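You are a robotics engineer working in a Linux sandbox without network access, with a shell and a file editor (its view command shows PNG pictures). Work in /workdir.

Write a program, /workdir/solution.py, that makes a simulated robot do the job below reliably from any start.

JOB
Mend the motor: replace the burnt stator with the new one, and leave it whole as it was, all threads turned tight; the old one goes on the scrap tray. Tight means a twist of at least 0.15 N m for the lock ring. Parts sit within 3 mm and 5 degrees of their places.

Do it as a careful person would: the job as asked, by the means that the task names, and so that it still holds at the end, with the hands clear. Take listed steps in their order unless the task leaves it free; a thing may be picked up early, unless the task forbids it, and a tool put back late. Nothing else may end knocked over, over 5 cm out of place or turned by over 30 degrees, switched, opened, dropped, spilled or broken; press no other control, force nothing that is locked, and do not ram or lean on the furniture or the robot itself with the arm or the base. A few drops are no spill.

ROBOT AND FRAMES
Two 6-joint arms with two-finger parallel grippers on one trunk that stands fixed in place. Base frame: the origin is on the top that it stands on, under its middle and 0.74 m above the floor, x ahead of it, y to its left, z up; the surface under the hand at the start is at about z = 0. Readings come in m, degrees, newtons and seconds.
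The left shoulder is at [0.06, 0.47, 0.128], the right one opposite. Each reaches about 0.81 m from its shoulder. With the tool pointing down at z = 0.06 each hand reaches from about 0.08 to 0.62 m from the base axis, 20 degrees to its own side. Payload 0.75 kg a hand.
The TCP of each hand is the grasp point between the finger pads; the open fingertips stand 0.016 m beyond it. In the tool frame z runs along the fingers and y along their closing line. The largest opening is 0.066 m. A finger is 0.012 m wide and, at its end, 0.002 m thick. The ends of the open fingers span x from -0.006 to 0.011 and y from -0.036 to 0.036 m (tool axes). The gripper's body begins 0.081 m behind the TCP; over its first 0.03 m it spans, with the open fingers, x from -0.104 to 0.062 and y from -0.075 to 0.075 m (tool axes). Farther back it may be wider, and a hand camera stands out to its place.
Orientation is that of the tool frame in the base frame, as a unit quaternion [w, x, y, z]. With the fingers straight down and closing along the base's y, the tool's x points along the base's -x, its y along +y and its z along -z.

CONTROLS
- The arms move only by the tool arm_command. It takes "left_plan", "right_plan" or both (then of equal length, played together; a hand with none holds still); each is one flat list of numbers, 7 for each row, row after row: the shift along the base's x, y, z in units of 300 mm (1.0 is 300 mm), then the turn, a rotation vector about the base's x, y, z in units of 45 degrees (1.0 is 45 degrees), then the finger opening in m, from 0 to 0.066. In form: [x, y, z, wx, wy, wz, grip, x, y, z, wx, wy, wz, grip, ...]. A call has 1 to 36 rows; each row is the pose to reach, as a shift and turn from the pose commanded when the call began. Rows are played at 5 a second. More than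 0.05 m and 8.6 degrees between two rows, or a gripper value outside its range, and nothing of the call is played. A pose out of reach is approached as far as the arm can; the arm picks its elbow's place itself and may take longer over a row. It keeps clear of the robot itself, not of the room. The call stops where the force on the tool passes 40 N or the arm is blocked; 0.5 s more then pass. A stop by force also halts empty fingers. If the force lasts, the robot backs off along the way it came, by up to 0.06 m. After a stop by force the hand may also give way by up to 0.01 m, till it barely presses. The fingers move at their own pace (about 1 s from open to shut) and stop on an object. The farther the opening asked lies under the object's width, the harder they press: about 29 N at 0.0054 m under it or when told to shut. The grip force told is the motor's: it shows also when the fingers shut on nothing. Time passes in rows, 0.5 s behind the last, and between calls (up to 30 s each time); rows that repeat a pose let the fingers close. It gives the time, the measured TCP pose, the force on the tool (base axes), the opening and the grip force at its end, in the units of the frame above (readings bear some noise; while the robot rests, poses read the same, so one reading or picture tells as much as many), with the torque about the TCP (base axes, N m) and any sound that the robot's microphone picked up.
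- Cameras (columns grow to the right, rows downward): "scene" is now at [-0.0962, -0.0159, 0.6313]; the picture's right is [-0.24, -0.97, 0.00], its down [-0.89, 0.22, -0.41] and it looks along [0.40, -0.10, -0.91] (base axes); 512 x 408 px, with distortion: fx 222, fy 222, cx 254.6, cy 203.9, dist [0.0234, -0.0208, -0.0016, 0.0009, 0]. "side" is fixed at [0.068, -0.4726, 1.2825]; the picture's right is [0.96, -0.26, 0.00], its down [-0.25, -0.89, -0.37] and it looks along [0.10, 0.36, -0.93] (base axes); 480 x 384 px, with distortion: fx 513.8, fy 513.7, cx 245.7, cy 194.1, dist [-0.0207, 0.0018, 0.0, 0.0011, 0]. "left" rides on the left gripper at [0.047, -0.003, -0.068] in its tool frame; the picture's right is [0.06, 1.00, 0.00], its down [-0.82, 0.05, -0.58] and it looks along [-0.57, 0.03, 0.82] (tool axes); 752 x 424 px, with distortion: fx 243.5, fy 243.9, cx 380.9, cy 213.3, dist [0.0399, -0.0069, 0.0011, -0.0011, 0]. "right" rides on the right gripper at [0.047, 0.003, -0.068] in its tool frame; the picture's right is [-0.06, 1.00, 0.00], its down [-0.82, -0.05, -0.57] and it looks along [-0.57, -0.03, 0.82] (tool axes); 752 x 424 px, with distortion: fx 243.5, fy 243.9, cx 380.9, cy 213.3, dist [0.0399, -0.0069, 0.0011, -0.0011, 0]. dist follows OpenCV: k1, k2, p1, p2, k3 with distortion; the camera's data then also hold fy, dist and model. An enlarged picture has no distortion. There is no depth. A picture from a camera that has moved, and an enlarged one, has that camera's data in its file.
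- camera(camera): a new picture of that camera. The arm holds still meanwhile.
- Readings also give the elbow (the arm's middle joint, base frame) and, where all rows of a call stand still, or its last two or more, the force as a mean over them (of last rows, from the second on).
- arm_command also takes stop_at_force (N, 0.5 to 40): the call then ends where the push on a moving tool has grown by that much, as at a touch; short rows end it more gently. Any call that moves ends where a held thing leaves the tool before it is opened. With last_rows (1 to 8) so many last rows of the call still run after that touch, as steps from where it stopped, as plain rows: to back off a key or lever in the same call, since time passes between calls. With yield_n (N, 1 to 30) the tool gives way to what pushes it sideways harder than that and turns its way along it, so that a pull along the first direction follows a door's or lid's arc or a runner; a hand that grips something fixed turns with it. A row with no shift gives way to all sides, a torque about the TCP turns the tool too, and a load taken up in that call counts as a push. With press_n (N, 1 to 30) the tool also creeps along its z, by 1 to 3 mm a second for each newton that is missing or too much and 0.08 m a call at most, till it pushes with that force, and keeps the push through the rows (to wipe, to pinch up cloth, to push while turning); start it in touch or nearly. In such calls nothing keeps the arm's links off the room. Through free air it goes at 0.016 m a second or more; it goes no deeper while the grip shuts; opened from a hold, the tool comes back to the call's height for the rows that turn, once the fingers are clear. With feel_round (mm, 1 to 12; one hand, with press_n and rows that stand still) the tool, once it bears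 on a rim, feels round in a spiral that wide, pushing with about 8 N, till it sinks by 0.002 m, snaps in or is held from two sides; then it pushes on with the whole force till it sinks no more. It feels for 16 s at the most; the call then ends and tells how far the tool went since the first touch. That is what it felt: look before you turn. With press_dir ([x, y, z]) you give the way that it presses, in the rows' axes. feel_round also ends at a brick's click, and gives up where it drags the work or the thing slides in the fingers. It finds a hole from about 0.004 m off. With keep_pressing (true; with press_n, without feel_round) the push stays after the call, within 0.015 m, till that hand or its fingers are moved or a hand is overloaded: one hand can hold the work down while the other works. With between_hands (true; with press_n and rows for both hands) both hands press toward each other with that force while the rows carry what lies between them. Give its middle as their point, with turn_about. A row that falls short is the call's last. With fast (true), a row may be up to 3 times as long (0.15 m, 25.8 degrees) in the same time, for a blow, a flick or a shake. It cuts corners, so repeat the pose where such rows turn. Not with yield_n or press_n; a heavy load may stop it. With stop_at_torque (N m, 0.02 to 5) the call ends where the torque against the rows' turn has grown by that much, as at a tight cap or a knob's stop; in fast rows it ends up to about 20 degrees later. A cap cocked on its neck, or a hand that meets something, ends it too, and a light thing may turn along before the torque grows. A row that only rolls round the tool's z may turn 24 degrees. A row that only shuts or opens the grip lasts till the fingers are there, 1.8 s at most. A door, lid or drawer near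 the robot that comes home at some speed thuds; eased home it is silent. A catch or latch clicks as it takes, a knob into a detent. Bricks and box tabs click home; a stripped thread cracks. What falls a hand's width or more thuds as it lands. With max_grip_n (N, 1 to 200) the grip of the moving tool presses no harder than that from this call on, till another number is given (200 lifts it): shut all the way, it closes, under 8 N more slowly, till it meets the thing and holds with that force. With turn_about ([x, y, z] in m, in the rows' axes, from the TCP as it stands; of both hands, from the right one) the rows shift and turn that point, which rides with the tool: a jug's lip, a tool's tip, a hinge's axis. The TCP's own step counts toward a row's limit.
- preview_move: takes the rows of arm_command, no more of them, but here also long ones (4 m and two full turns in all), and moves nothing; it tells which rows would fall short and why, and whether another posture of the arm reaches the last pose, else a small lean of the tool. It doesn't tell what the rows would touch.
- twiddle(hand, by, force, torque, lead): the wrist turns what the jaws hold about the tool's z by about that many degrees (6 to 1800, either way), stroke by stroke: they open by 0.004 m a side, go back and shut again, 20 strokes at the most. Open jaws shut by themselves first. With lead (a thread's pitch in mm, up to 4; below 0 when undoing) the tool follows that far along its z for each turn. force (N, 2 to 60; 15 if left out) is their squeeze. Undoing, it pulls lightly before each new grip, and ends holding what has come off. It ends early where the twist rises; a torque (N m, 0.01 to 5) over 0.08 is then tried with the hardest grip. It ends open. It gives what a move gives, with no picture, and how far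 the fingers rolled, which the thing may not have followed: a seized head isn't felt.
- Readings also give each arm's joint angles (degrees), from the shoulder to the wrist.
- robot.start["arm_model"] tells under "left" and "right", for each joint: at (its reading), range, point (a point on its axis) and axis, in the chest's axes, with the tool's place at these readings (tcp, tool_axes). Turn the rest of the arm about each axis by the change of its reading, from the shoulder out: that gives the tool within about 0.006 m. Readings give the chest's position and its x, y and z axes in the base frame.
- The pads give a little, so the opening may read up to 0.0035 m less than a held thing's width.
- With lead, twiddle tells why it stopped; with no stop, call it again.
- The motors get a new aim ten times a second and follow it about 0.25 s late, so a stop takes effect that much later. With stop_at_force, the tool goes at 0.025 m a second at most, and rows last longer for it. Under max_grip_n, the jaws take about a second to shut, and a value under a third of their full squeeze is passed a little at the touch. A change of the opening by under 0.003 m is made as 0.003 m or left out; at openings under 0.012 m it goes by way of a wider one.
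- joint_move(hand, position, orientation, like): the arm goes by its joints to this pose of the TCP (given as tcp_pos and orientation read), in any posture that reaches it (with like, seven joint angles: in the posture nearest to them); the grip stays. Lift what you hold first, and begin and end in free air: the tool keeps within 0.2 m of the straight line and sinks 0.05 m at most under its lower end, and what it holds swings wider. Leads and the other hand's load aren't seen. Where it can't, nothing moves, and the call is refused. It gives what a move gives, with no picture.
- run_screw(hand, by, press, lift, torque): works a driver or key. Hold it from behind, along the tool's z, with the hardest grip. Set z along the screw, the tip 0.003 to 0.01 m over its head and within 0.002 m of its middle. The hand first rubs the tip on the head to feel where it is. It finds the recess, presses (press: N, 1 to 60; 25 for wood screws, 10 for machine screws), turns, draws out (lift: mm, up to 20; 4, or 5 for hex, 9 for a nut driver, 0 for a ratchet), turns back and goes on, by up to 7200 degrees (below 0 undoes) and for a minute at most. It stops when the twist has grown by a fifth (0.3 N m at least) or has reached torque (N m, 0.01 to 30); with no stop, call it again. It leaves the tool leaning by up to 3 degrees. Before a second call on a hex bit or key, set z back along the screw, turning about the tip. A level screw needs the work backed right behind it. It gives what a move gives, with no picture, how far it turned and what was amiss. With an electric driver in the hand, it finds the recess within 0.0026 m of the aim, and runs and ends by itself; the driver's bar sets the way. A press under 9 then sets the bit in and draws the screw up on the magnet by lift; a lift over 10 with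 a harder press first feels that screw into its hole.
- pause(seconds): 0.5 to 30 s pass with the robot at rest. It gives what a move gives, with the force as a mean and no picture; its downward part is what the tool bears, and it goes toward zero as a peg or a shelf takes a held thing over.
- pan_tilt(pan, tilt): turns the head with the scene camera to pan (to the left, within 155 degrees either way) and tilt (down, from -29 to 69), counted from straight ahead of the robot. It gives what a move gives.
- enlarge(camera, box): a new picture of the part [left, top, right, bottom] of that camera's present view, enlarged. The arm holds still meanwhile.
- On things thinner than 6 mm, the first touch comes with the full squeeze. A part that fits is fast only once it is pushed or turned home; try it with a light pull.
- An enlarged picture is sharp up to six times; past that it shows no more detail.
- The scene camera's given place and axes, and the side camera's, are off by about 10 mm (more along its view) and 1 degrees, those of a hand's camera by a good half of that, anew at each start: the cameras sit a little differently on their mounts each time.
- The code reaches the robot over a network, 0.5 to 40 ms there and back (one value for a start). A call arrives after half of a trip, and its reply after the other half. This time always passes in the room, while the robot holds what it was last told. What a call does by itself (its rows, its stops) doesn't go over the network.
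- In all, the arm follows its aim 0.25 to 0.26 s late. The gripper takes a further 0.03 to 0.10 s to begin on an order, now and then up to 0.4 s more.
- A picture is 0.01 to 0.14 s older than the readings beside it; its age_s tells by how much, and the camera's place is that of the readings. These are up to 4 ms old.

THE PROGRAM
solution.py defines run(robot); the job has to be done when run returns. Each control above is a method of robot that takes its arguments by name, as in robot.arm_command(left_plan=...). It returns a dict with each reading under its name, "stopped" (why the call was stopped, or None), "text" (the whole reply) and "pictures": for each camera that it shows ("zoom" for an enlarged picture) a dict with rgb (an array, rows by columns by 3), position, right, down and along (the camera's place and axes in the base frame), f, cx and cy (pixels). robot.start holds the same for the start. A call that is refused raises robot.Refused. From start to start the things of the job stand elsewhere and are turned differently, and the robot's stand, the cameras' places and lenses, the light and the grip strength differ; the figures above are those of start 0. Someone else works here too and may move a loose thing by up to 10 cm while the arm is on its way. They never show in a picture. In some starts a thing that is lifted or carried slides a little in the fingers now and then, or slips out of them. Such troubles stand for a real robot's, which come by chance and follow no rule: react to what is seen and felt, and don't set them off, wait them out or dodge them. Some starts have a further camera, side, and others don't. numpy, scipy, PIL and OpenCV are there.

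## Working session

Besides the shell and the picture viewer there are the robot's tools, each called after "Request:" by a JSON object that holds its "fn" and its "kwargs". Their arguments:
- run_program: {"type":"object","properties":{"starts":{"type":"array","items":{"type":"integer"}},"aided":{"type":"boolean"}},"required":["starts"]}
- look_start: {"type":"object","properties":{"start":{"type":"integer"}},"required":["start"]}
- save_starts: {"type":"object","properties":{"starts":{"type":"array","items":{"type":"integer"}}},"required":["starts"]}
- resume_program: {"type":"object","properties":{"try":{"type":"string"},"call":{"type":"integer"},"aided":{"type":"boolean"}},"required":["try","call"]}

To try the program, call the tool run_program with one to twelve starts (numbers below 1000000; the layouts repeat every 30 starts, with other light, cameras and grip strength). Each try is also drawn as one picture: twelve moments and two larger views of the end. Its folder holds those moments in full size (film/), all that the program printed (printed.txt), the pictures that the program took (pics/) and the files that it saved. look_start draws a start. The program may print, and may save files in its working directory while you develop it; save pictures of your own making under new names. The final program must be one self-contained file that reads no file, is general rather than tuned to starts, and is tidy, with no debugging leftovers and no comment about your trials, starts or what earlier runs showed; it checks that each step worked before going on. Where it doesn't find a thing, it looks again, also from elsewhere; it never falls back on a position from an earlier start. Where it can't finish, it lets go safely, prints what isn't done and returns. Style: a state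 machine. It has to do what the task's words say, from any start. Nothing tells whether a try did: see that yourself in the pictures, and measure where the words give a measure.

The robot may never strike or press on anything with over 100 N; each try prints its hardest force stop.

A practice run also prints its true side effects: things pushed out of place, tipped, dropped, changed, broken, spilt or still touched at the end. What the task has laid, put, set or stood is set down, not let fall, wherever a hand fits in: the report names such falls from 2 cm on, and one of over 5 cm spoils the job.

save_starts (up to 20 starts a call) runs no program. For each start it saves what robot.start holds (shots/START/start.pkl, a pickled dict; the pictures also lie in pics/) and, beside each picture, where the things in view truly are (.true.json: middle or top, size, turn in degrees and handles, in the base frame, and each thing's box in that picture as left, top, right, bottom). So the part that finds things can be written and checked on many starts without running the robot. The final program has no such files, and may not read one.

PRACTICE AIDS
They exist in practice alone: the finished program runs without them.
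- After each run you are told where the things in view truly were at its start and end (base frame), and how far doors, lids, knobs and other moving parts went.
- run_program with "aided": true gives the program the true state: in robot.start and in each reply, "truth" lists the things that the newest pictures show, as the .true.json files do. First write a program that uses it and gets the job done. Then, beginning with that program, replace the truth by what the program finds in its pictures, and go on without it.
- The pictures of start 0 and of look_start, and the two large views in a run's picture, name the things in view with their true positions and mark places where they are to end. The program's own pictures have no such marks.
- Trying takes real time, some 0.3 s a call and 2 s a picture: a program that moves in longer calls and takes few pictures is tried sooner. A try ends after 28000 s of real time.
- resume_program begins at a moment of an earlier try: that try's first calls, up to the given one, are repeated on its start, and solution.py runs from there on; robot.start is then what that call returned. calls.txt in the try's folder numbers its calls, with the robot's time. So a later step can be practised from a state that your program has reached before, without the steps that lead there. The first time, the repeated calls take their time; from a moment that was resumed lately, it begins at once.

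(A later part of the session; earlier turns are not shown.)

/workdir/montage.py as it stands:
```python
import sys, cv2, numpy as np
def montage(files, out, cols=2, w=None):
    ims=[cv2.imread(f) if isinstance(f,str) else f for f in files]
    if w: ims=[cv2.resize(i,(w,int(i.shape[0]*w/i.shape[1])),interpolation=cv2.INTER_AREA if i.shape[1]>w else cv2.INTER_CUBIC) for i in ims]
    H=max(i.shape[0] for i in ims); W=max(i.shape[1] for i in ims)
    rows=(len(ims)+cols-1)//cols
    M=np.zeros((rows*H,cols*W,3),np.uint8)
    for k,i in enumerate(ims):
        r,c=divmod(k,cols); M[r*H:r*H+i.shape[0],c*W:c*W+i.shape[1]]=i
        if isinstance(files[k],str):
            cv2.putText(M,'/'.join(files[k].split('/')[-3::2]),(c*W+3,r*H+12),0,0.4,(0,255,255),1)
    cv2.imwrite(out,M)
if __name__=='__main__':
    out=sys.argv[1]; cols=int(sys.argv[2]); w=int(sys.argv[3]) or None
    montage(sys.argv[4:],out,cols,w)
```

```bash
cd /workdir && cut -c1-330 runs/030_start1/log.txt | sed -n '11,200p'
```

```text
== GUARD_OFF call 15 t=20.6 real 22s cpu 6s
  [16] fly: miss [-1.4  0.2  2.9] r tip=[238.8  -7.9 207.1] roll=0 lean=[-0.1 -9.5] F=[-3.7 -7.7 -3.6] w=0.0659
  [17] stand: 0.72/5 corr [-15.1   0.1   3.5] [-0.9  0.6 -2. ] thrust stand [237.3  -7.7   0. ] yaw -38.1
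  [20] fly: miss [ 0.3 -0.3  0. ] r tip=[237.1  -7.4 190. ] roll=33 lean=[ -0.  -20.1] F=[4.3 6.2 2.4] w=0.0659
  [21] stand: 0.83/2 corr [ 0.  -1.8 -1.2] [ 0.2 -0.2 -0.1] thrust stand [237.3  -7.7   0. ] yaw -38.1
  [25] stand: 0.83/2 corr [-0.1  0.8 -0.1] [-0.2 -0.   0.1] thrust stand [237.3  -7.7   0. ] yaw -38.1
  [25] locate: True 0.90/1 wire guard [237.3  -7.7  11.6] yaw -38.2 moved [ 0.   0.  -0.4]
  [33] grip: tilt 20 hold [-0.5 -0.5 -1. ] r tip=[236.8  -7.9 138.5] roll=33 lean=[ -0.2 -19.8] F=[ 4.3  6.9 -0.1] w=0.0231 part=[237.3  -7.7  11.6] lean 0.0 yaw -38.2
      [34] heard: pop
  [37] fly: miss [ 2.5  2.7 -0.4] r tip=[ 495.4 -426.   157.3] roll=-0 lean=[ -1.2 -19.3] F=[-6.9 -0.1 -3.8] w=0.0231 part=[ 494.7 -428.9   30.5] lean 1.2 yaw -129.6
  [39] hold: 0.76/1 [ 0.1 -0.8 -0.6] [ 0.6 -0.2  0.1] r tip=[ 495.4 -426.   157.3] roll=-0 lean=[ -1.2 -19.3] F=[-6.9 -0.1 -3.8] w=0.0231 part=[ 494.5 -429.8   31. ] lean 1.6 yaw -129.9
  [46] feel: True 9.2:1 7.5:1 5.3:0 3.6:2 3.0:4 2.8:6
  [49] release: r tip=[ 498.9 -422.8  129.4] roll=0 lean=[  0.6 -20.2] F=[-1.5 -0.3 -3.5] w=0.0231 part=[ 499.5 -422.3    3.1] lean 0.7 yaw -129.7
  [51] locate: True 0.85/1 wire guard [ 500.5 -421.9    2.5] yaw -129.5 moved [ 1.   0.5 -0.6]
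== ROTOR_OFF call 51 t=72.3 real 59s cpu 10s
  [53] fly: miss [-3.3  0.6 -7.3] r tip=[ 373.7 -470.3  257.3] roll=0 lean=[-0.  -0.4] F=[5.3 0.4 2.3] w=0.0381
  [55] fly: miss [-1.8  1.   3.1] l tip=[239.2  -8.7 206.9] roll=0 lean=[  0.2 -10.1] F=[  3.8 -10.7   5. ] w=0.0659
  [56] stand: 0.69/5 corr [-13.7  11.1   0.3] [0.8 0.7 0.5] thrust stand [237.3  -7.7   0. ] yaw -38.1
  [59] fly: miss [ 1.4  0.7 -1.5] l tip=[235.9  -8.4 156. ] roll=33 lean=[-0.3 -8. ] F=[ 0.2 -2.   3.5] w=0.0659
  [60] stand: 0.91/2 corr [-3.5 -0.6 -0.5] [ 0.2 -0.8  0.3] thrust stand [237.3  -7.7   0. ] yaw -38.1
  [64] stand: 0.88/2 corr [ 0.8 -0.5  0.3] [0.2 0.4 0. ] thrust stand [237.3  -7.7   0. ] yaw -38.1
  [64] locate: True 0.96/1 rotor [237.3  -7.7  60.3] yaw 52.8 moved [0.  0.  0.3]
  [71] grip: tilt 8 hold [-0.8  0.2 -0.8] l tip=[236.6  -7.5 103.9] roll=34 lean=[-0.2 -7.8] F=[ 0.6 -1.3  0.2] w=0.0167 part=[237.3  -7.7  60.3] lean 0.0 yaw 52.8
      [72] heard: pop
  [76] fly: miss [-0.1 -1.4 -0.4] l tip=[377.7 504.7  73.9] roll=-0 lean=[-0.1 -8. ] F=[1.  0.6 2.5] w=0.0167 part=[378.5 505.1  30.4] lean 0.3 yaw 95.8
  [78] hold: 1.00/1 [-0.1 -0.1  1. ] [-0.   0.2  0. ] l tip=[377.7 504.7  73.9] roll=-0 lean=[-0.1 -8. ] F=[1.  0.6 2.5] w=0.0167 part=[378.8 505.   29.4] lean 0.1 yaw 95.8
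  [87] feel: True 10.7:2 8.0:2 6.2:3 4.1:3 2.5:2 0.3:1 -1.3:6 -1.5:10
  [90] release: l tip=[378.6 501.9  43.6] roll=0 lean=[-0.1 -7.9] F=[ 2.   0.9 -3.9] w=0.0167 part=[379.5 502.2  -0.9] lean 0.2 yaw 95.8
  [92] locate: True 0.92/1 rotor [379.2 502.2  -0.7] yaw 96.1 moved [-0.3 -0.   0.2]
== RING_OFF call 92 t=124.3 real 101s cpu 15s
  [95] fly: miss [-6.3 -1.5  0.1] l tip=[376.3 471.7 249.9] roll=-0 lean=[-0.3  0.1] F=[-5.9 -0.1 -5.3] w=0.0316
  [98] fly: miss [ 0.2  0.2 -1.2] r tip=[237.2  -7.9 130.4] roll=-2 lean=[0.  0.3] F=[-0.1 -4.2 -2.5] w=0.0659
  [99] stand: 0.94/2 corr [0.  0.9 1. ] [0.  0.4 0. ] thrust stand [237.3  -7.7   0. ] yaw -38.1
  [103] stand: 0.87/2 corr [-0.2  1.6 -0.3] [ 0.3 -0.4  0.1] thrust stand [237.3  -7.7   0. ] yaw -38.1
  [103] locate: True 0.93/1 lock ring [237.3  -7.7  77.2] yaw -38.1 moved [ 0.  0. -0.]
  [111] grip: tilt 0 hold [-0.8  0.   1.3] r tip=[237.2  -6.9  80.4] roll=-150 lean=[-0.5  0.7] F=[-0.3 -1.7 -0.4] w=0.0223 part=[237.3  -7.7  77.2] lean 0.0 yaw -38.1
75:-0.11/0.9 150:-0.11/1.3 225:-0.10/1.2 300:-0.10/0.8   [117] release: r tip=[237.2  -7.1  82. ] roll=149 lean=[ 1.6 -1. ] F=[ 0.5  3.  -5.5] w=0.0223 part=[236.6  -7.8  78.8] lean 2.7 yaw -98.1
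  [122] stand: 0.89/2 corr [-0.   0.4 -0.2] [ 0.  -0.   0.1] thrust stand [237.3  -7.7   0. ] yaw -38.1
  [122] locate: True 0.93/1 lock ring [237.3  -7.7  78.2] yaw -98.1 moved [ 0.7  0.1 -0.6]
  [125] grip: tilt 0 hold [-0.2  0.  -0.2] r tip=[237.3  -7.5  80. ] roll=-150 lean=[-0.3  0.3] F=[ 5.5  8.7 -0.5] w=0.0221 part=[237.3  -7.7  78.2] lean 0.0 yaw -98.1
75:-0.11/0.9 150:-0.10/1.4 225:-0.10/1.4 300:-0.07/0.8   [133] feel: True 79.7:-15 79.9:-15 79.9:-15 80.1:-17
  [135] release: r tip=[235.6 -10.   81.9] roll=149 lean=[ 1.4 -0.7] F=[ -1.5  -5.4 -17. ] w=0.0223 part=[235.5 -10.1  80.1] lean 2.0 yaw -158.8
  [140] stand: 0.87/2 corr [0.8 2.5 0.1] [-0.1 -0.1  0.7] thrust stand [237.3  -7.7   0. ] yaw -38.1
  [140] locate: True 0.92/1 lock ring [237.3  -7.7  78.9] yaw -158.8 moved [ 1.8  2.4 -1.1]
  [143] grip: tilt 0 hold [-0.2 -0.1  0.7] r tip=[237.4  -7.5  81.6] roll=-150 lean=[0.2 0.2] F=[ 1.  -0.1  0.1] w=0.0221 part=[237.3  -7.7  78.9] lean 0.0 yaw -158.8
75:-0.12/0.9 150:-0.08/1.1 225:-0.09/1.2 300:-0.12/0.7   [149] feel: True 80.7:-11 80.9:-16
  [151] release: r tip=[236.6  -8.   83.6] roll=149 lean=[ 1.7 -0. ] F=[ -0.2  -1.2 -16. ] w=0.0223 part=[236.4  -8.2  80.9] lean 1.5 yaw 141.3
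  [156] stand: 0.89/2 corr [ 0.6  1.9 -0. ] [0.1 0.1 0.5] thrust stand [237.3  -7.7   0. ] yaw -38.1
  [156] locate: True 0.96/1 lock ring [237.3  -7.7  79.7] yaw 141.3 moved [ 0.9  0.5 -1.3]
  [161] grip: tilt 0 hold [-0.8  0.   0.1] r tip=[237.1  -6.9  81.8] roll=-150 lean=[-0.1 -0. ] F=[-0.8 -3.5  1.2] w=0.0221 part=[237.3  -7.7  79.7] lean 0.0 yaw 141.3
75:-0.06/0.6 150:-0.07/0.8 225:-0.09/0.5 300:-0.04/0.7   [167] feel: True 84.6:-1 84.8:-4
  [169] release: r tip=[237.7  -6.8  86.9] roll=149 lean=[ 1.3 -0.3] F=[-1.1 -2.3 -3.9] w=0.0221 part=[237.1  -7.4  84.8] lean 1.5 yaw 81.1
  [174] stand: 0.88/2 corr [-0.2  0.3 -0.1] [-0.  -0.1  0.1] thrust stand [237.3  -7.7   0. ] yaw -38.1
  [174] locate: True 0.94/1 lock ring [237.3  -7.7  80.3] yaw 81.1 moved [ 0.2 -0.3 -4.5]
  [182] grip: tilt 0 hold [0.  0.1 0.1] r tip=[237.2  -7.8  82.4] roll=-150 lean=[ 0.2 -0. ] F=[-0.2 -2.1  2.4] w=0.0221 part=[237.3  -7.7  80.3] lean 0.0 yaw 81.1
75:-0.04/0.6 150:-0.05/1.2 225:-0.02/1.1 300:-0.04/0.9   [193] feel: False 83.9:-4 86.0:-4 86.6:-3 88.7:-3 89.0:-3 89.3:-3 90.4:-3
  [196] fly: miss [ 3.2  0.3 -0.5] r tip=[ 143.7 -203.7   32.6] roll=89 lean=[ 0.3 -0.1] F=[-0.8  0.6  3.3] w=0.0221 part=[ 143.7 -203.8   30.5] lean 0.1 yaw -35.6
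  [198] hold: 0.99/1 [-0.5 -0.1  0.3] [ 0.1 -0.2 -0. ] r tip=[ 143.7 -203.7   32.6] roll=89 lean=[ 0.3 -0.1] F=[-0.8  0.6  3.3] w=0.0221 part=[ 143.3 -203.5   30.1] lean 0.2 yaw -35.6
  [205] feel: True 10.0:2 7.8:2 6.5:2 4.3:2 2.2:4 1.3:8
  [208] release: r tip=[ 150.8 -203.2    3.6] roll=90 lean=[0.3 0.4] F=[-1.7 -3.5  4.1] w=0.0221 part=[ 150.4 -203.     1.2] lean 0.2 yaw -35.8
  [210] locate: True 0.97/1 lock ring [ 149.9 -202.8    0.6] yaw -35.8 moved [-0.5  0.2 -0.5]
== SCRAP_STATOR call 210 t=307.9 real 282s cpu 18s
  [213] fly: miss [ 2.2 -1.8  7. ] r tip=[235.1  -5.9 110.2] roll=-3 lean=[-1.8  2.6] F=[-2.5 -7.2 -1. ] w=0.0659
  [214] stand: 0.92/2 corr [ 0.1 -1.6  0.6] [-0.2  0.4 -0. ] thrust stand [237.3  -7.7   0. ] yaw -38.1
  [218] stand: 0.92/2 corr [-0.   0.1 -0.5] [-0.1  0.1  0.1] thrust stand [237.3  -7.7   0. ] yaw -38.1
  [218] locate: True 0.43/7 burnt stator [237.3  -7.7  62.5] yaw -38.1 moved [0.  0.  0.3]
  [221] grip: tilt 0 hold [-0.3 -0.   0.5] r tip=[237.2  -8.   68. ] roll=-2 lean=[-0.1 -0.4] F=[-1.8 -5.4  2.2] w=0.029 part=[237.3  -7.7  62.5] lean 0.0 yaw -38.1
  [224] fly: miss [  3.1   1.8 -12.9] r tip=[ 274.1 -260.2   92.4] roll=1 lean=[ 0.3 -1.3] F=[ 3.4  2.7 -0.5] w=0.029 part=[ 274.4 -259.9   86.9] lean 1.0 yaw -60.1
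  [226] search: right True 1.00/33 scrap tray [ 283.8 -251.5    0. ] yaw 10.0 moved [6.4 6.7 0. ]
  [229] hold: 0.98/1 [ 0.5  0.1 -0.1] [-0.6  0.7  0. ] r tip=[ 283.  -251.1   57.9] roll=1 lean=[-0.2 -0.5] F=[1.5 0.4 1.1] w=0.029 part=[ 282.8 -251.3   52.5] lean 0.8 yaw -59.8
  [237] feel: True 15.7:2 13.7:2 12.0:2 10.1:2 8.4:2 6.9:6 6.8:13
  [240] release: r tip=[ 283.7 -250.7   12.4] roll=0 lean=[-0.7 -1.2] F=[-0.6 -0.8 -2.5] w=0.029 part=[ 283.7 -250.8    7. ] lean 0.2 yaw -60.1
  [242] locate: True 0.98/1 burnt stator [ 283.4 -250.6    7.2] yaw -60.1 moved [-0.2  0.2  0.2]
== FIT_STATOR call 242 t=344.9 real 320s cpu 22s
  [245] fly: miss [-5.  -3.7  0.2] r tip=[ 375.4 -466.1  249.8] roll=-1 lean=[-0.1  0.1] F=[-4.2  0.1 -3.9] w=0.044
  [247] fly: miss [-0.2 -0.9 -0. ] l tip=[293.3 239.5  55.5] roll=-3 lean=[  0.1 -10.1] F=[1.5 0.9 3.2] w=0.0657
  [249] search: left True 0.91/6 new stator [291.3 236.3   5.7] yaw 13.2 moved [-1.8 -2.2  5.2]
  [253] locate: True 0.93/1 new stator [291.8 236.4   5.4] yaw 13.2 moved [ 0.5  0.1 -0.2]
  [255] grip: tilt 10 hold [ 0.1  0.2 -0.2] l tip=[291.9 236.1  10.3] roll=15 lean=[ -0.  -10.3] F=[ 1.5 -0.3  7.1] w=0.029 part=[291.8 236.4   5.4] lean 0.0 yaw 13.2
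  [258] fly: miss [-4.1  0.1  4.2] l tip=[241.2  -8.1 107.8] roll=-15 lean=[ -0.2 -10.2] F=[ 4.4 -9.8 -0.5] w=0.029 part=[241.4  -7.8 103. ] lean 0.2 yaw -38.1
  [260] stand: 0.82/5 corr [ 1.7  5.6 -0.3] [-0.1 -0.   1.2] thrust stand [237.3  -7.7   0. ] yaw -38.1
  [260] hold: 0.89/1 [-0.3 -0.1  0.3] [-0.3 -1.1  0.1] l tip=[243.   -2.5 107.5] roll=-14 lean=[ -0.1 -10.2] F=[ 4.4 -9.8 -0.5] w=0.029 part=[243.1  -2.7 102.4] lean 1.0 yaw -36.8
  [264] stand: 0.86/2 corr [ 0.5 -0.1 -0.2] [-0.1  0.1  0. ] thrust stand [237.3  -7.7   0. ] yaw -38.1
  [264] hold: 0.89/1 [-0.2  0.1  0.3] [-0.4 -1.1  0.1] l tip=[237.9  -9.9 104.4] roll=-15 lean=[-0.2 -9.7] F=[-0.5 -1.6  2.9] w=0.029 part=[238.1 -10.3  99. ] lean 1.6 yaw -38.4
  [267] stand: 0.83/2 corr [-0.2  0.1  0.3] [-0.   0.1 -0. ] thrust stand [237.3  -7.7   0. ] yaw -38.1
  [267] hold: 0.88/1 [ 0.1 -0.1 -0.2] [ 0.5 -0.1 -0.1] l tip=[237.2  -6.4  98.9] roll=-15 lean=[-0.4 -8.4] F=[ 0.2 -1.9  2.7] w=0.029 part=[237.2  -6.6  93.7] lean 0.5 yaw -38.5
  [275] enter: True (-0.3,0.2,4.7)1 (1.4,0.3,0.6)2 (0.3,0.6,-1.1)1 (0.3,0.4,-1.2)1 (0.4,0.4,-1.4)1 (0.6,-0.1,-1.7)2 (-0.5,-0.3,-2.6)3 (-0.1,-0.7,-4.0)2
  [289] feel: True 81.5:2 79.2:1 78.0:3 76.0:3 74.1:3 72.4:4 70.0:3 68.4:3 65.5:3 64.1:4 62.3:6 62.3:9 62.4:9 62.3:13
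  [292] release: l tip=[237.4  -7.   67.9] roll=-15 lean=[-1.  -8.8] F=[-2.4  3.  -3.1] w=0.029 part=[237.4  -7.3  62.7] lean 1.1 yaw -38.4
  [294] stand: 0.89/2 corr [ 0.1  0.1 -0. ] [-0. -0.  0.] thrust stand [237.3  -7.7   0. ] yaw -38.1
  [294] locate: True 0.85/1 new stator [237.3  -7.7  62.8] yaw -38.8 moved [0.  0.  0.1]
== RING_ON call 294 t=394.6 real 373s cpu 25s
  [298] fly: miss [ -4.    3.7 -12.4] l tip=[374.1 466.6 262.4] roll=1 lean=[ 1.  -0.8] F=[ 5.9 -0.1  2.5] w=0.044
  [300] fly: miss [0.7 0.7 1.1] r tip=[ 149.2 -203.5   51.5] roll=-77 lean=[-0.5 -0.2] F=[-0.3 -0.4  1.3] w=0.0659
  [302] search: right True 1.00/6 lock ring [ 151.8 -205.2    1.1] yaw -35.9 moved [ 1.9 -2.3  0.5]
  [306] locate: True 0.98/1 lock ring [ 152.2 -205.2    1. ] yaw -35.9 moved [ 0.4 -0.  -0.1]
  [310] grip: tilt 0 hold [ 1.   0.8 -1.1] r tip=[ 153.1 -206.1    1.9] roll=-76 lean=[-0.  0.] F=[0.7 0.2 1.8] w=0.0225 part=[ 152.2 -205.2    1. ] lean 0.0 yaw -35.9
  [313] fly: miss [-0.3 -0.9  4.3] r tip=[238.7  -6.2 103.8] roll=-2 lean=[0.4 0.4] F=[ 4.8  9.3 -0.3] w=0.0225 part=[237.6  -6.8 102.9] lean 0.5 yaw 37.2
  [315] stand: 0.94/2 corr [-0.2 -0.1  0.1] [-0.  -0.1 -0.1] thrust stand [237.3  -7.7   0. ] yaw -38.1
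  [315] hold: 0.88/1 [-0.1 -0.8 -0.2] [0.4 0.5 0. ] r tip=[238.5  -6.4 103.9] roll=-2 lean=[0.3 0.4] F=[ 4.8  9.3 -0.3] w=0.0225 part=[238.3  -7.2 103.1] lean 0.9 yaw 37.1
  [319] stand: 0.94/2 corr [ 0.   0.1 -0.1] [-0.1  0.  -0. ] thrust stand [237.3  -7.7   0. ] yaw -38.1
  [319] hold: 0.88/1 [ 0.1 -0.  -0.1] [ 0.2  0.1 -0. ] r tip=[237.3  -8.3  96.7] roll=-3 lean=[ 0.2 -0.5] F=[1.5 4.6 0.9] w=0.0225 part=[237.   -9.2  96. ] lean 0.3 yaw 36.8
  [323] stand: 0.95/2 corr [-0.3  0.1  0.1] [-0.  0.  0.] thrust stand [237.3  -7.7   0. ] yaw -38.1
  [323] hold: 0.85/1 [0. 0. 0.] [-0.   0.2  0. ] r tip=[236.8  -6.8  96.5] roll=-2 lean=[ 0.8 -0.8] F=[-2.1 -3.3  0.4] w=0.0225 part=[236.5  -7.7  95.8] lean 0.3 yaw 36.9
  [334] enter: True (1.5,0.8,8.5)2 (-0.3,-1.0,6.5)1 (0.1,1.1,5.4)1 (0.4,-0.3,3.8)2 (-0.6,0.2,3.2)2 (-0.6,0.1,-0.2)2 (1.1,-0.3,-0.9)3 (-0.1,-0.4,-3.0)1 (-0.1,-0.2,-3.2)2 (-0.1,-0.2,-3.3)1 (0.2,0.3,-4.7)3
  [337] feel: True 80.1:5 80.2:8 80.2:11
  [340] release: r tip=[237.   -6.4  81.7] roll=-2 lean=[ 0.8 -1.1] F=[-2.  -5.1 -2. ] w=0.0225 part=[236.8  -7.3  81. ] lean 0.4 yaw 37.0
  [342] stand: 0.94/2 corr [ 0.4 -0.3 -0.2] [-0.  0. -0.] thrust stand [237.3  -7.7   0. ] yaw -38.1
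  [342] locate: True 0.92/1 lock ring [237.3  -7.7  80.2] yaw 37.0 moved [ 0.   0.  -0.8]
== TIGHTEN call 342 t=448.8 real 424s cpu 27s
  [345] fly: miss [-0.6 -0.4  0.3] r tip=[237.9  -7.4 131.9] roll=-2 lean=[0.1 0. ] F=[-0.3 -3.8 -1.8] w=0.0657
  [346] stand: 0.93/2 corr [ 0.1 -0.3  0.6] [ 0.2 -0.1 -0. ] thrust stand [237.3  -7.7   0. ] yaw -38.1
  [355] stand: 0.88/2 corr [ 0.9  1.7 -0.3] [-0.1 -0.6  0.1] thrust stand [237.3  -7.7   0. ] yaw -38.1
  [355] locate: True 0.87/1 lock ring [237.3  -7.7  80.1] yaw 37.0 moved [ 0.   0.  -0.1]
  [359] grip: tilt 0 hold [-0.3 -0.3 -0.5] r tip=[237.8  -7.8  81.6] roll=150 lean=[0.1 0.5] F=[0.9 5.7 0.2] w=0.0225 part=[237.3  -7.7  80.1] lean 0.0 yaw 37.0
-10:0.05/0.6 -20:0.10/0.9 -30:0.07/0.8 -40:0.06/1.0 -50:0.04/1.0 -60:0.02/1.4 -70:0.04/1.3 -80:0.08/1.6 -90:0.03/1.2 -100:0.05/1.2 -110:0.06/1.1 -120:0.09/1.3 -130:0.04/1.2 -140:0.04/1.3 -150:0.05/1.5 -160:0.07/1.5 -170:0.09/1.4 -180:0.11/1.4 -190:0.08/1.4 -200:0.11/1.4 -210:0.08/1.4 -220:0.09/1.4 -230:0.11/1.1 -240:0.08/1.0 -25
  [396] stand: 0.91/2 corr [ 0.1  0.1 -0.1] [ 0.1  0.1 -0. ] thrust stand [237.3  -7.7   0. ] yaw -38.1
  [396] locate: True 0.91/1 lock ring [237.3  -7.7  79.9] yaw 97.3 moved [-0.4  0.3  0.3]
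  [404] grip: tilt 0 hold [-2.3 -0.1 -0.6] r tip=[239.2  -6.4  81.3] roll=150 lean=[-0.   0.6] F=[0.7 0.6 3.3] w=0.0225 part=[237.3  -7.7  79.9] lean 0.0 yaw 97.3
-10:0.09/0.2 -20:0.07/0.4 -30:0.04/0.6 -40:0.07/0.8 -50:0.05/0.7 -60:0.10/0.9 -70:0.05/1.1 -80:0.08/1.2 -90:0.09/1.4 -100:0.09/1.7 -110:0.09/1.6 -120:0.07/1.7 -130:0.11/2.0 -140:0.11/2.0 -150:0.11/1.9 -160:0.09/2.0 -170:0.11/2.2 -180:0.09/2.3 -190:0.11/2.2 -200:0.04/2.1 -210:0.08/1.9 -220:0.09/2.1 -230:0.08/1.9 -240:0.09/1.6 -25
  [441] stand: 0.91/2 corr [-0.  -0.1 -0. ] [0. 0. 0.] thrust stand [237.3  -7.7   0. ] yaw -38.1
  [441] locate: True 0.93/1 lock ring [237.3  -7.7  79.2] yaw 157.6 moved [-0.8  0.6  0.6]
  [444] grip: tilt 0 hold [ 0.1 -0.  -0.2] r tip=[237.3  -7.7  81. ] roll=150 lean=[-0.5  0.1] F=[-1.2 -2.9  1.1] w=0.0223 part=[237.3  -7.7  79.2] lean 0.0 yaw 157.6
-10:0.09/0.3 -20:0.11/0.5 -30:0.11/0.5 -40:0.07/0.6 -50:0.09/0.7 -60:0.05/0.8 -70:0.08/0.8 -80:0.08/0.9 -90:0.09/0.9 -100:0.06/1.0 -110:0.11/1.1 -120:0.09/1.1 -130:0.10/1.3 -140:0.08/1.4 -150:0.11/1.6 -160:0.10/1.3 -170:0.10/1.3 -180:0.10/1.4 -190:0.10/1.3 -200:0.10/1.3 -210:0.06/1.2 -220:0.10/1.3 -230:0.08/1.2 -240:0.09/1.2 -25
  [481] stand: 0.91/2 corr [ 0.4 -0.  -0. ] [ 0.1 -0.  -0. ] thrust stand [237.3  -7.7   0. ] yaw -38.1
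  [481] locate: True 0.87/1 lock ring [237.3  -7.7  78.2] yaw -142.5 moved [-0.9 -0.  -0.8]
  [485] grip: tilt 0 hold [-0.4 -0.5  0.7] r tip=[237.9  -7.8  81. ] roll=150 lean=[0.  0.4] F=[-3.9 -7.   0. ] w=0.0221 part=[237.3  -7.7  78.2] lean 0.0 yaw -142.5
-10:0.09/0.3 -20:0.09/0.5 -30:0.08/0.7 -40:0.09/1.0 -50:0.06/1.0 -60:0.09/1.3 -70:0.06/1.4 -80:0.10/1.6 -90:0.12/1.8 -100:0.09/2.0 -110:0.07/2.0 -120:0.12/2.2 -130:0.15/2.2 -140:0.07/2.4 -150:0.07/2.3 -160:0.13/2.4 -170:0.10/2.3 -180:0.11/2.3 -190:0.09/2.5 -200:0.10/2.2 -210:0.05/2.2 -220:0.11/2.1 -230:0.09/2.2 -240:0.07/2.0 -25
  [522] stand: 0.92/2 corr [-0.3  0.1  0. ] [-0.1 -0.  -0. ] thrust stand [237.3  -7.7   0. ] yaw -38.1
  [522] locate: True 0.92/1 lock ring [237.3  -7.7  77.4] yaw -82.2 moved [-0.8  0.9  0.4]
  [525] grip: tilt 0 hold [-0.5 -0.2  1.3] r tip=[237.8  -7.6  80.7] roll=150 lean=[-0.5  0.4] F=[-1.1 -0.9 -1.2] w=0.0221 part=[237.3  -7.7  77.4] lean 0.0 yaw -82.2
-10:0.08/0.2 -20:0.06/0.5 -30:0.09/0.6 -40:0.10/0.7 -50:0.12/0.8 -60:0.15/1.1 -70:0.18/1.1 -80:0.27/1.3 -83:0.27/1.3 -86:0.33/1.4 -89:0.41/1.2   [538] release: r tip=[237.8  -6.9  80.6] roll=60 lean=[-0.3  2.9] F=[-1.8 -4.7  0.3] w=0.0223 part=[237.8  -6.5  77.3] lean 2.5 yaw -170.3
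  [540] stand: 0.86/2 corr [-0.2 -1.1  0.1] [-0.2  0.3 -0. ] thrust stand [237.3  -7.7   0. ] yaw -38.1
  [540] locate: True 0.87/1 lock ring [237.3  -7.7  77.1] yaw -170.3 moved [ 0.   0.  -0.1]
== ROTOR_ON call 540 t=667.0 real 634s cpu 29s
  [544] fly: miss [ -2.7   0.7 -10.2] r tip=[ 373.1 -470.5  260.2] roll=-2 lean=[-2.3  0.4] F=[ 5.  -1.4  2.9] w=0.0382
  [546] fly: miss [-0.4 -0.1  0.7] l tip=[379.6 502.3  93.1] roll=0 lean=[ 0.1 -8.4] F=[ 1.1 -1.1  2.2] w=0.0659
  [548] search: left True 0.64/6 rotor [375.3 507.5   6.2] yaw 97.1 moved [-3.9  5.3  6.9]
  [552] locate: True 0.89/1 rotor [378.  508.7  -1.4] yaw 97.4 moved [ 2.8  1.2 -7.5]
  [560] grip: tilt 8 hold [-0.6 -0.8 -1.4] l tip=[377.5 509.5  41.6] roll=1 lean=[ 0.1 -7.9] F=[-1.7  0.7  2.2] w=0.0167 part=[378.  508.7  -1.4] lean 0.0 yaw 97.4
  [564] fly: miss [-0.4  2.7  1.7] l tip=[237.9  -9.6 146.3] roll=33 lean=[ 0.1 -7.9] F=[  4.3 -10.    1.6] w=0.0167 part=[237.7 -10.5 103.3] lean 0.1 yaw 51.3
  [566] stand: 0.84/2 corr [-1.3 -0.1 -0.1] [ 0.2 -0.3  0. ] thrust stand [237.3  -7.7   0. ] yaw -38.1
  [566] hold: 0.94/1 [-0.1  0.7 -0.2] [ 0.2 -0.  -0. ] l tip=[236.7  -9.6 146.2] roll=33 lean=[ 0.4 -8. ] F=[  4.3 -10.    1.6] w=0.0167 part=[237.2  -9.9 103.4] lean 0.2 yaw 51.3
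  [570] stand: 0.83/2 corr [-0.2 -0.1 -0.1] [ 0.  -0.  -0.1] thrust stand [237.3  -7.7   0. ] yaw -38.1
  [570] hold: 0.95/1 [0. 0. 0.] [-0. -0.  0.] l tip=[237.2  -7.9 141.2] roll=33 lean=[-0. -8.] F=[  3.7 -12.5   1.2] w=0.0167 part=[237.4  -8.4  98.5] lean 0.4 yaw 51.4
  [575] stand: 0.81/2 corr [-0.  -0.1  0.3] [-0.   0.   0.1] thrust stand [237.3  -7.7   0. ] yaw -38.1
  [575] hold: 0.95/1 [-0.  0. -0.] [-0.1 -0.   0. ] l tip=[236.9  -5.5 136. ] roll=33 lean=[ 0.5 -7.1] F=[-2.6  3.3 -0.6] w=0.0167 part=[236.9  -5.3  93.2] lean 0.7 yaw 51.4
  [588] enter: True (-1.7,0.0,2.6)-0 (0.3,-0.9,2.5)-1 (0.6,-1.5,0.9)2 (0.8,1.2,0.1)1 (-0.8,0.3,-0.2)-1 (1.2,-0.7,-1.0)2 (-0.4,1.2,-1.4)0 (-0.6,1.9,-1.3)-2 (-0.7,0.2,-1.1)-1 (1.2,-1.3,-1.1)0 (-0.4,-0.6,-1.9)1 (1.5,0.0,-2.4)1 (-0.7,0.1,-7.3)2
      [612] heard: snap
  [613] feel: True 80.0:-1 78.2:1 75.6:1 75.2:2 72.6:1 70.1:2 67.6:1 67.4:2 64.8:2 64.7:2 62.3:1 62.0:5 61.0:7 60.9:12 60.9:11 60.9:13 60.8:12 60.7:14 60.8:16 60.7:17 60.7:18 60.6:20 60.6:22 59.7:22 59.7:24
  [616] release: l tip=[236.2  -7.9 102.6] roll=33 lean=[-1.1 -8.8] F=[ -1.    3.1 -12.3] w=0.0167 part=[236.4  -9.4  59.9] lean 1.7 yaw 51.0
  [618] stand: 0.89/2 corr [ 0.8 -0.1 -0.1] [0.1 0.2 0.1] thrust stand [237.3  -7.7   0. ] yaw -38.1
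  [618] locate: True 0.95/1 rotor [237.3  -7.7  60.4] yaw 50.4 moved [0.  0.  0.5]
== GUARD_ON call 618 t=743.8 real 697s cpu 31s
  [621] fly: miss [ -3.8   3.4 -11.4] l tip=[373.8 466.8 261.4] roll=-0 lean=[-1.5 -0.4] F=[ 5.9 -0.8  2.8] w=0.0316
  [623] fly: miss [0.2 0.6 1.7] r tip=[ 500.3 -422.5  178.8] roll=-1 lean=[ -0.2 -19.9] F=[6.6 0.3 0.8] w=0.0659
  [625] search: right True 0.79/33 wire guard [ 503.3 -414.3    3.3] yaw -128.2 moved [2.8 7.6 0.8]
  [629] locate: True 0.86/1 wire guard [ 504.5 -414.8    3.3] yaw -128.3 moved [ 1.1 -0.5 -0.1]
  [634] grip: tilt 20 hold [0.6 0.2 1.2] r tip=[ 504.6 -415.   132.5] roll=-0 lean=[ -0.2 -20. ] F=[1.2 0.1 0. ] w=0.0231 part=[ 504.5 -414.8    3.3] lean 0.0 yaw -128.3
  [637] fly: miss [-5.8 -0.1 -2.5] r tip=[243.4  -7.5 268.7] roll=34 lean=[  1.3 -20.7] F=[-4.  -6.9 -6.1] w=0.0231 part=[239.6  -6.5 139.5] lean 1.6 yaw -38.3
  [639] stand: 0.72/2 corr [ 0.6 -1.4 -1.5] [ 0.1  0.3 -0.1] thrust stand [237.3  -7.7   0. ] yaw -38.1
  [639] hold: 0.83/1 [-0.4 -0.4 -0.1] [ 0.  -0.9  0. ] r tip=[243.9  -8.9 267.2] roll=34 lean=[  1.6 -20.8] F=[-4.  -6.9 -6.1] w=0.0231 part=[239.8  -7.3 138.2] lean 2.4 yaw -38.4
  [643] stand: 0.60/5 corr [-1.7 -4.5  2.8] [ 1.9 -0.3 -0.1] thrust stand [237.3  -7.7   0. ] yaw -38.1
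  [643] hold: 0.87/1 [ 0.1  0.1 -0.2] [-0. -0. -0.] r tip=[233.8 -11.6 163. ] roll=32 lean=[ -0.4 -20.5] F=[1.4 3.3 1. ] w=0.0231 part=[234.3 -10.3  34.1] lean 1.4 yaw -38.4
Trying to push the guard on: the thrust stand isn't seen where it was expected.
!== RECOVER call 647 t=782.1 real 730s cpu 33s
  believed thrust stand [237.3  -7.7   0. ] yaw -38.1
  believed scrap tray [ 283.8 -251.5    0. ] yaw 10.0
  believed spares tray [293.1 238.6   0. ] yaw 0.0
  believed leaflet [420. 110.   0.] yaw -9.0
  believed wire guard [235.6  -8.9  29.3] yaw -37.9
  believed rotor [237.3  -7.7  60.4] yaw 50.4
  believed lock ring [237.3  -7.7  77.1] yaw -170.3
  believed burnt stator [ 283.4 -250.6    7.2] yaw -60.1
  believed new stator [237.3  -7.7  62.8] yaw -38.8
```

View /workdir/runs/030_start1/film.png

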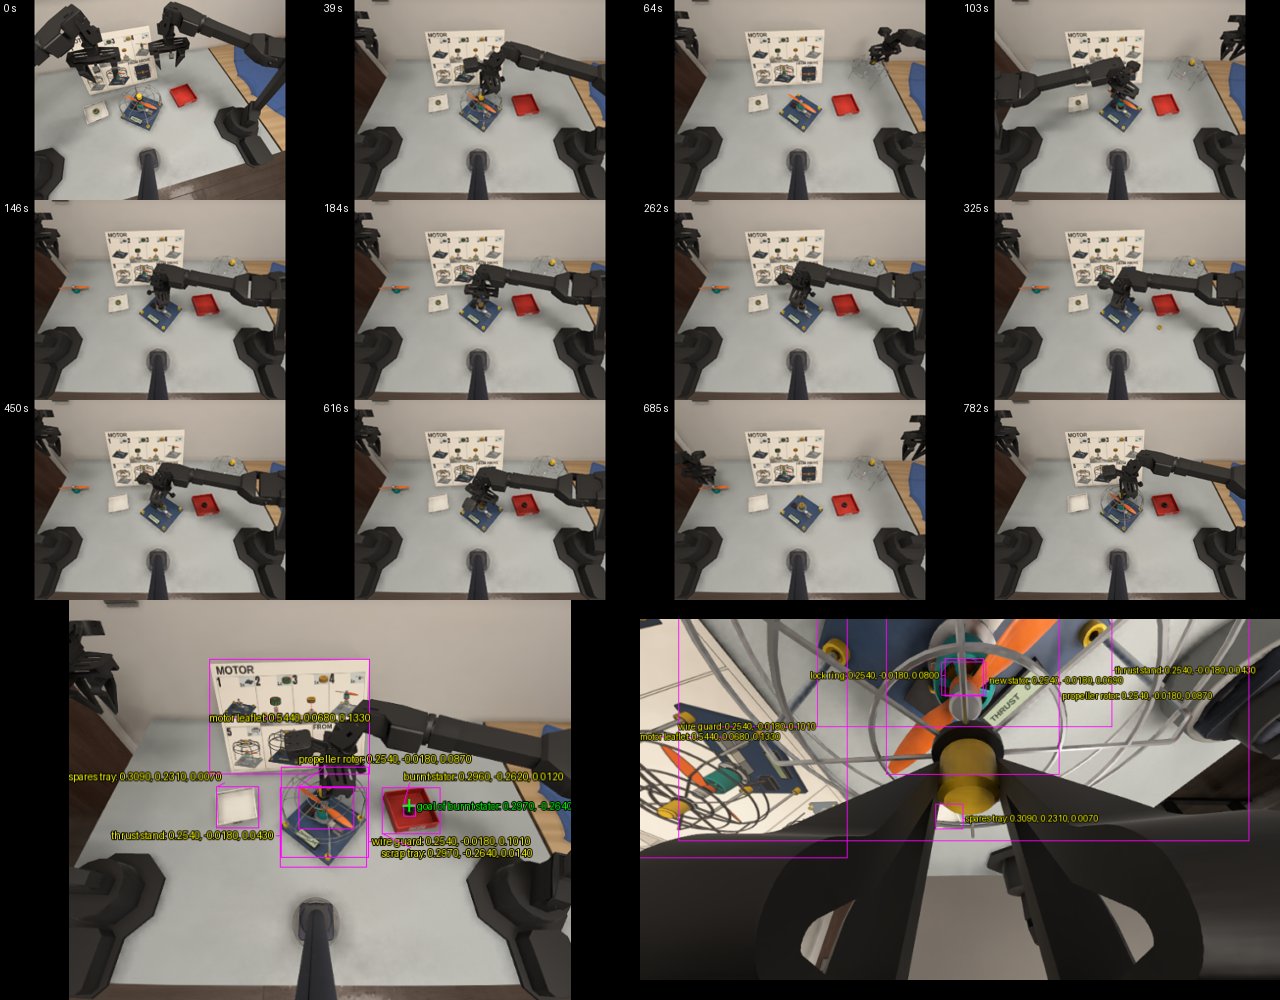

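```bash
cd /workdir && tail -22 runs/030_start2/log.txt | cut -c1-260 | head -13; ls runs/030_start2/pics | tail -8; ls runs/030_start1/pics | tail -12; python3 montage.py v/a.png 2 752 $(ls runs/030_start1/pics/*.png | tail -5 | sed -n '1p;3,5p') $(ls runs/030_start2/pics/*.png | tail -2)
```

```text
  [187] fly: miss [-1.9  0.6  3.3] r tip=[257.2  33.2 206.7] roll=0 lean=[  0.4 -19.7] F=[-2.8 -9.  -4.6] w=0.0659
  [188] stand: 0.93/5 corr [ 6.  21.5  5.7] [ 1.5 -3.1 -2.8] thrust stand [269.7  71.1  -0. ] yaw 13.9
  [191] fly: miss [-1.  -0.4 -0. ] r tip=[270.7  71.4 117.2] roll=6 lean=[ -0.  -15.3] F=[0.9 2.1 2.3] w=0.0659
  [192] stand: 0.91/2 corr [-1.6  0.1 -0.3] [-0.2 -0.1  0.1] thrust stand [269.7  71.1  -0. ] yaw 13.9
  [196] stand: 0.90/2 corr [-0.3  0.1 -0.4] [-0.1  0.   0.1] thrust stand [269.7  71.1  -0. ] yaw 13.9
  [196] locate: True 0.39/7 burnt stator [269.7  71.1  62.9] yaw 13.9 moved [0.  0.  0.7]
  [198] grip: tilt 15 hold [-0.4  0.1 -1.9] r tip=[269.8  71.1  66. ] roll=6 lean=[  0.3 -15.1] F=[-0.4  1.2  5. ] w=0.0296 part=[269.7  71.1  62.9] lean 0.0 yaw 13.9
  [201] fly: miss [  1.2  -1.  -17.5] r tip=[ 322.3 -213.5   94.6] roll=1 lean=[  0.  -16.3] F=[ 5.3  3.4 -1.3] w=0.0291 part=[ 322.2 -213.4   91.5] lean 1.2 yaw -14.8
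  [203] search: right True 0.63/33 scrap tray [ 361.6 -214.9   -0. ] yaw 15.8 moved [38.3 -0.5 -0. ]
  [205] fly: miss [-0.5 -0.8 -0.3] r tip=[ 362.1 -214.2   77.3] roll=-46 lean=[  0.5 -15. ] F=[ 4.7  4.5 -0.9] w=0.0291 part=[ 362.1 -214.1   74.3] lean 0.1 yaw -60.3
  [207] search: right False 0.24/33 scrap tray [ 361.6 -214.9   -0. ] yaw 15.8 moved [0. 0. 0.]
Trying to put the burnt stator on the scrap tray: the scrap tray isn't seen where it was expected.
!== RECOVER call 207 t=302.6 real 285s cpu 21s
234_right.json
234_right.png
235_zoom.json
235_zoom.png
239_right.json
239_right.png
240_zoom.json
240_zoom.png
679_zoom.json
679_zoom.png
689_right.json
689_right.png
690_zoom.json
690_zoom.png
693_right.json
693_right.png
694_zoom.json
694_zoom.png
698_right.json
698_right.png
```

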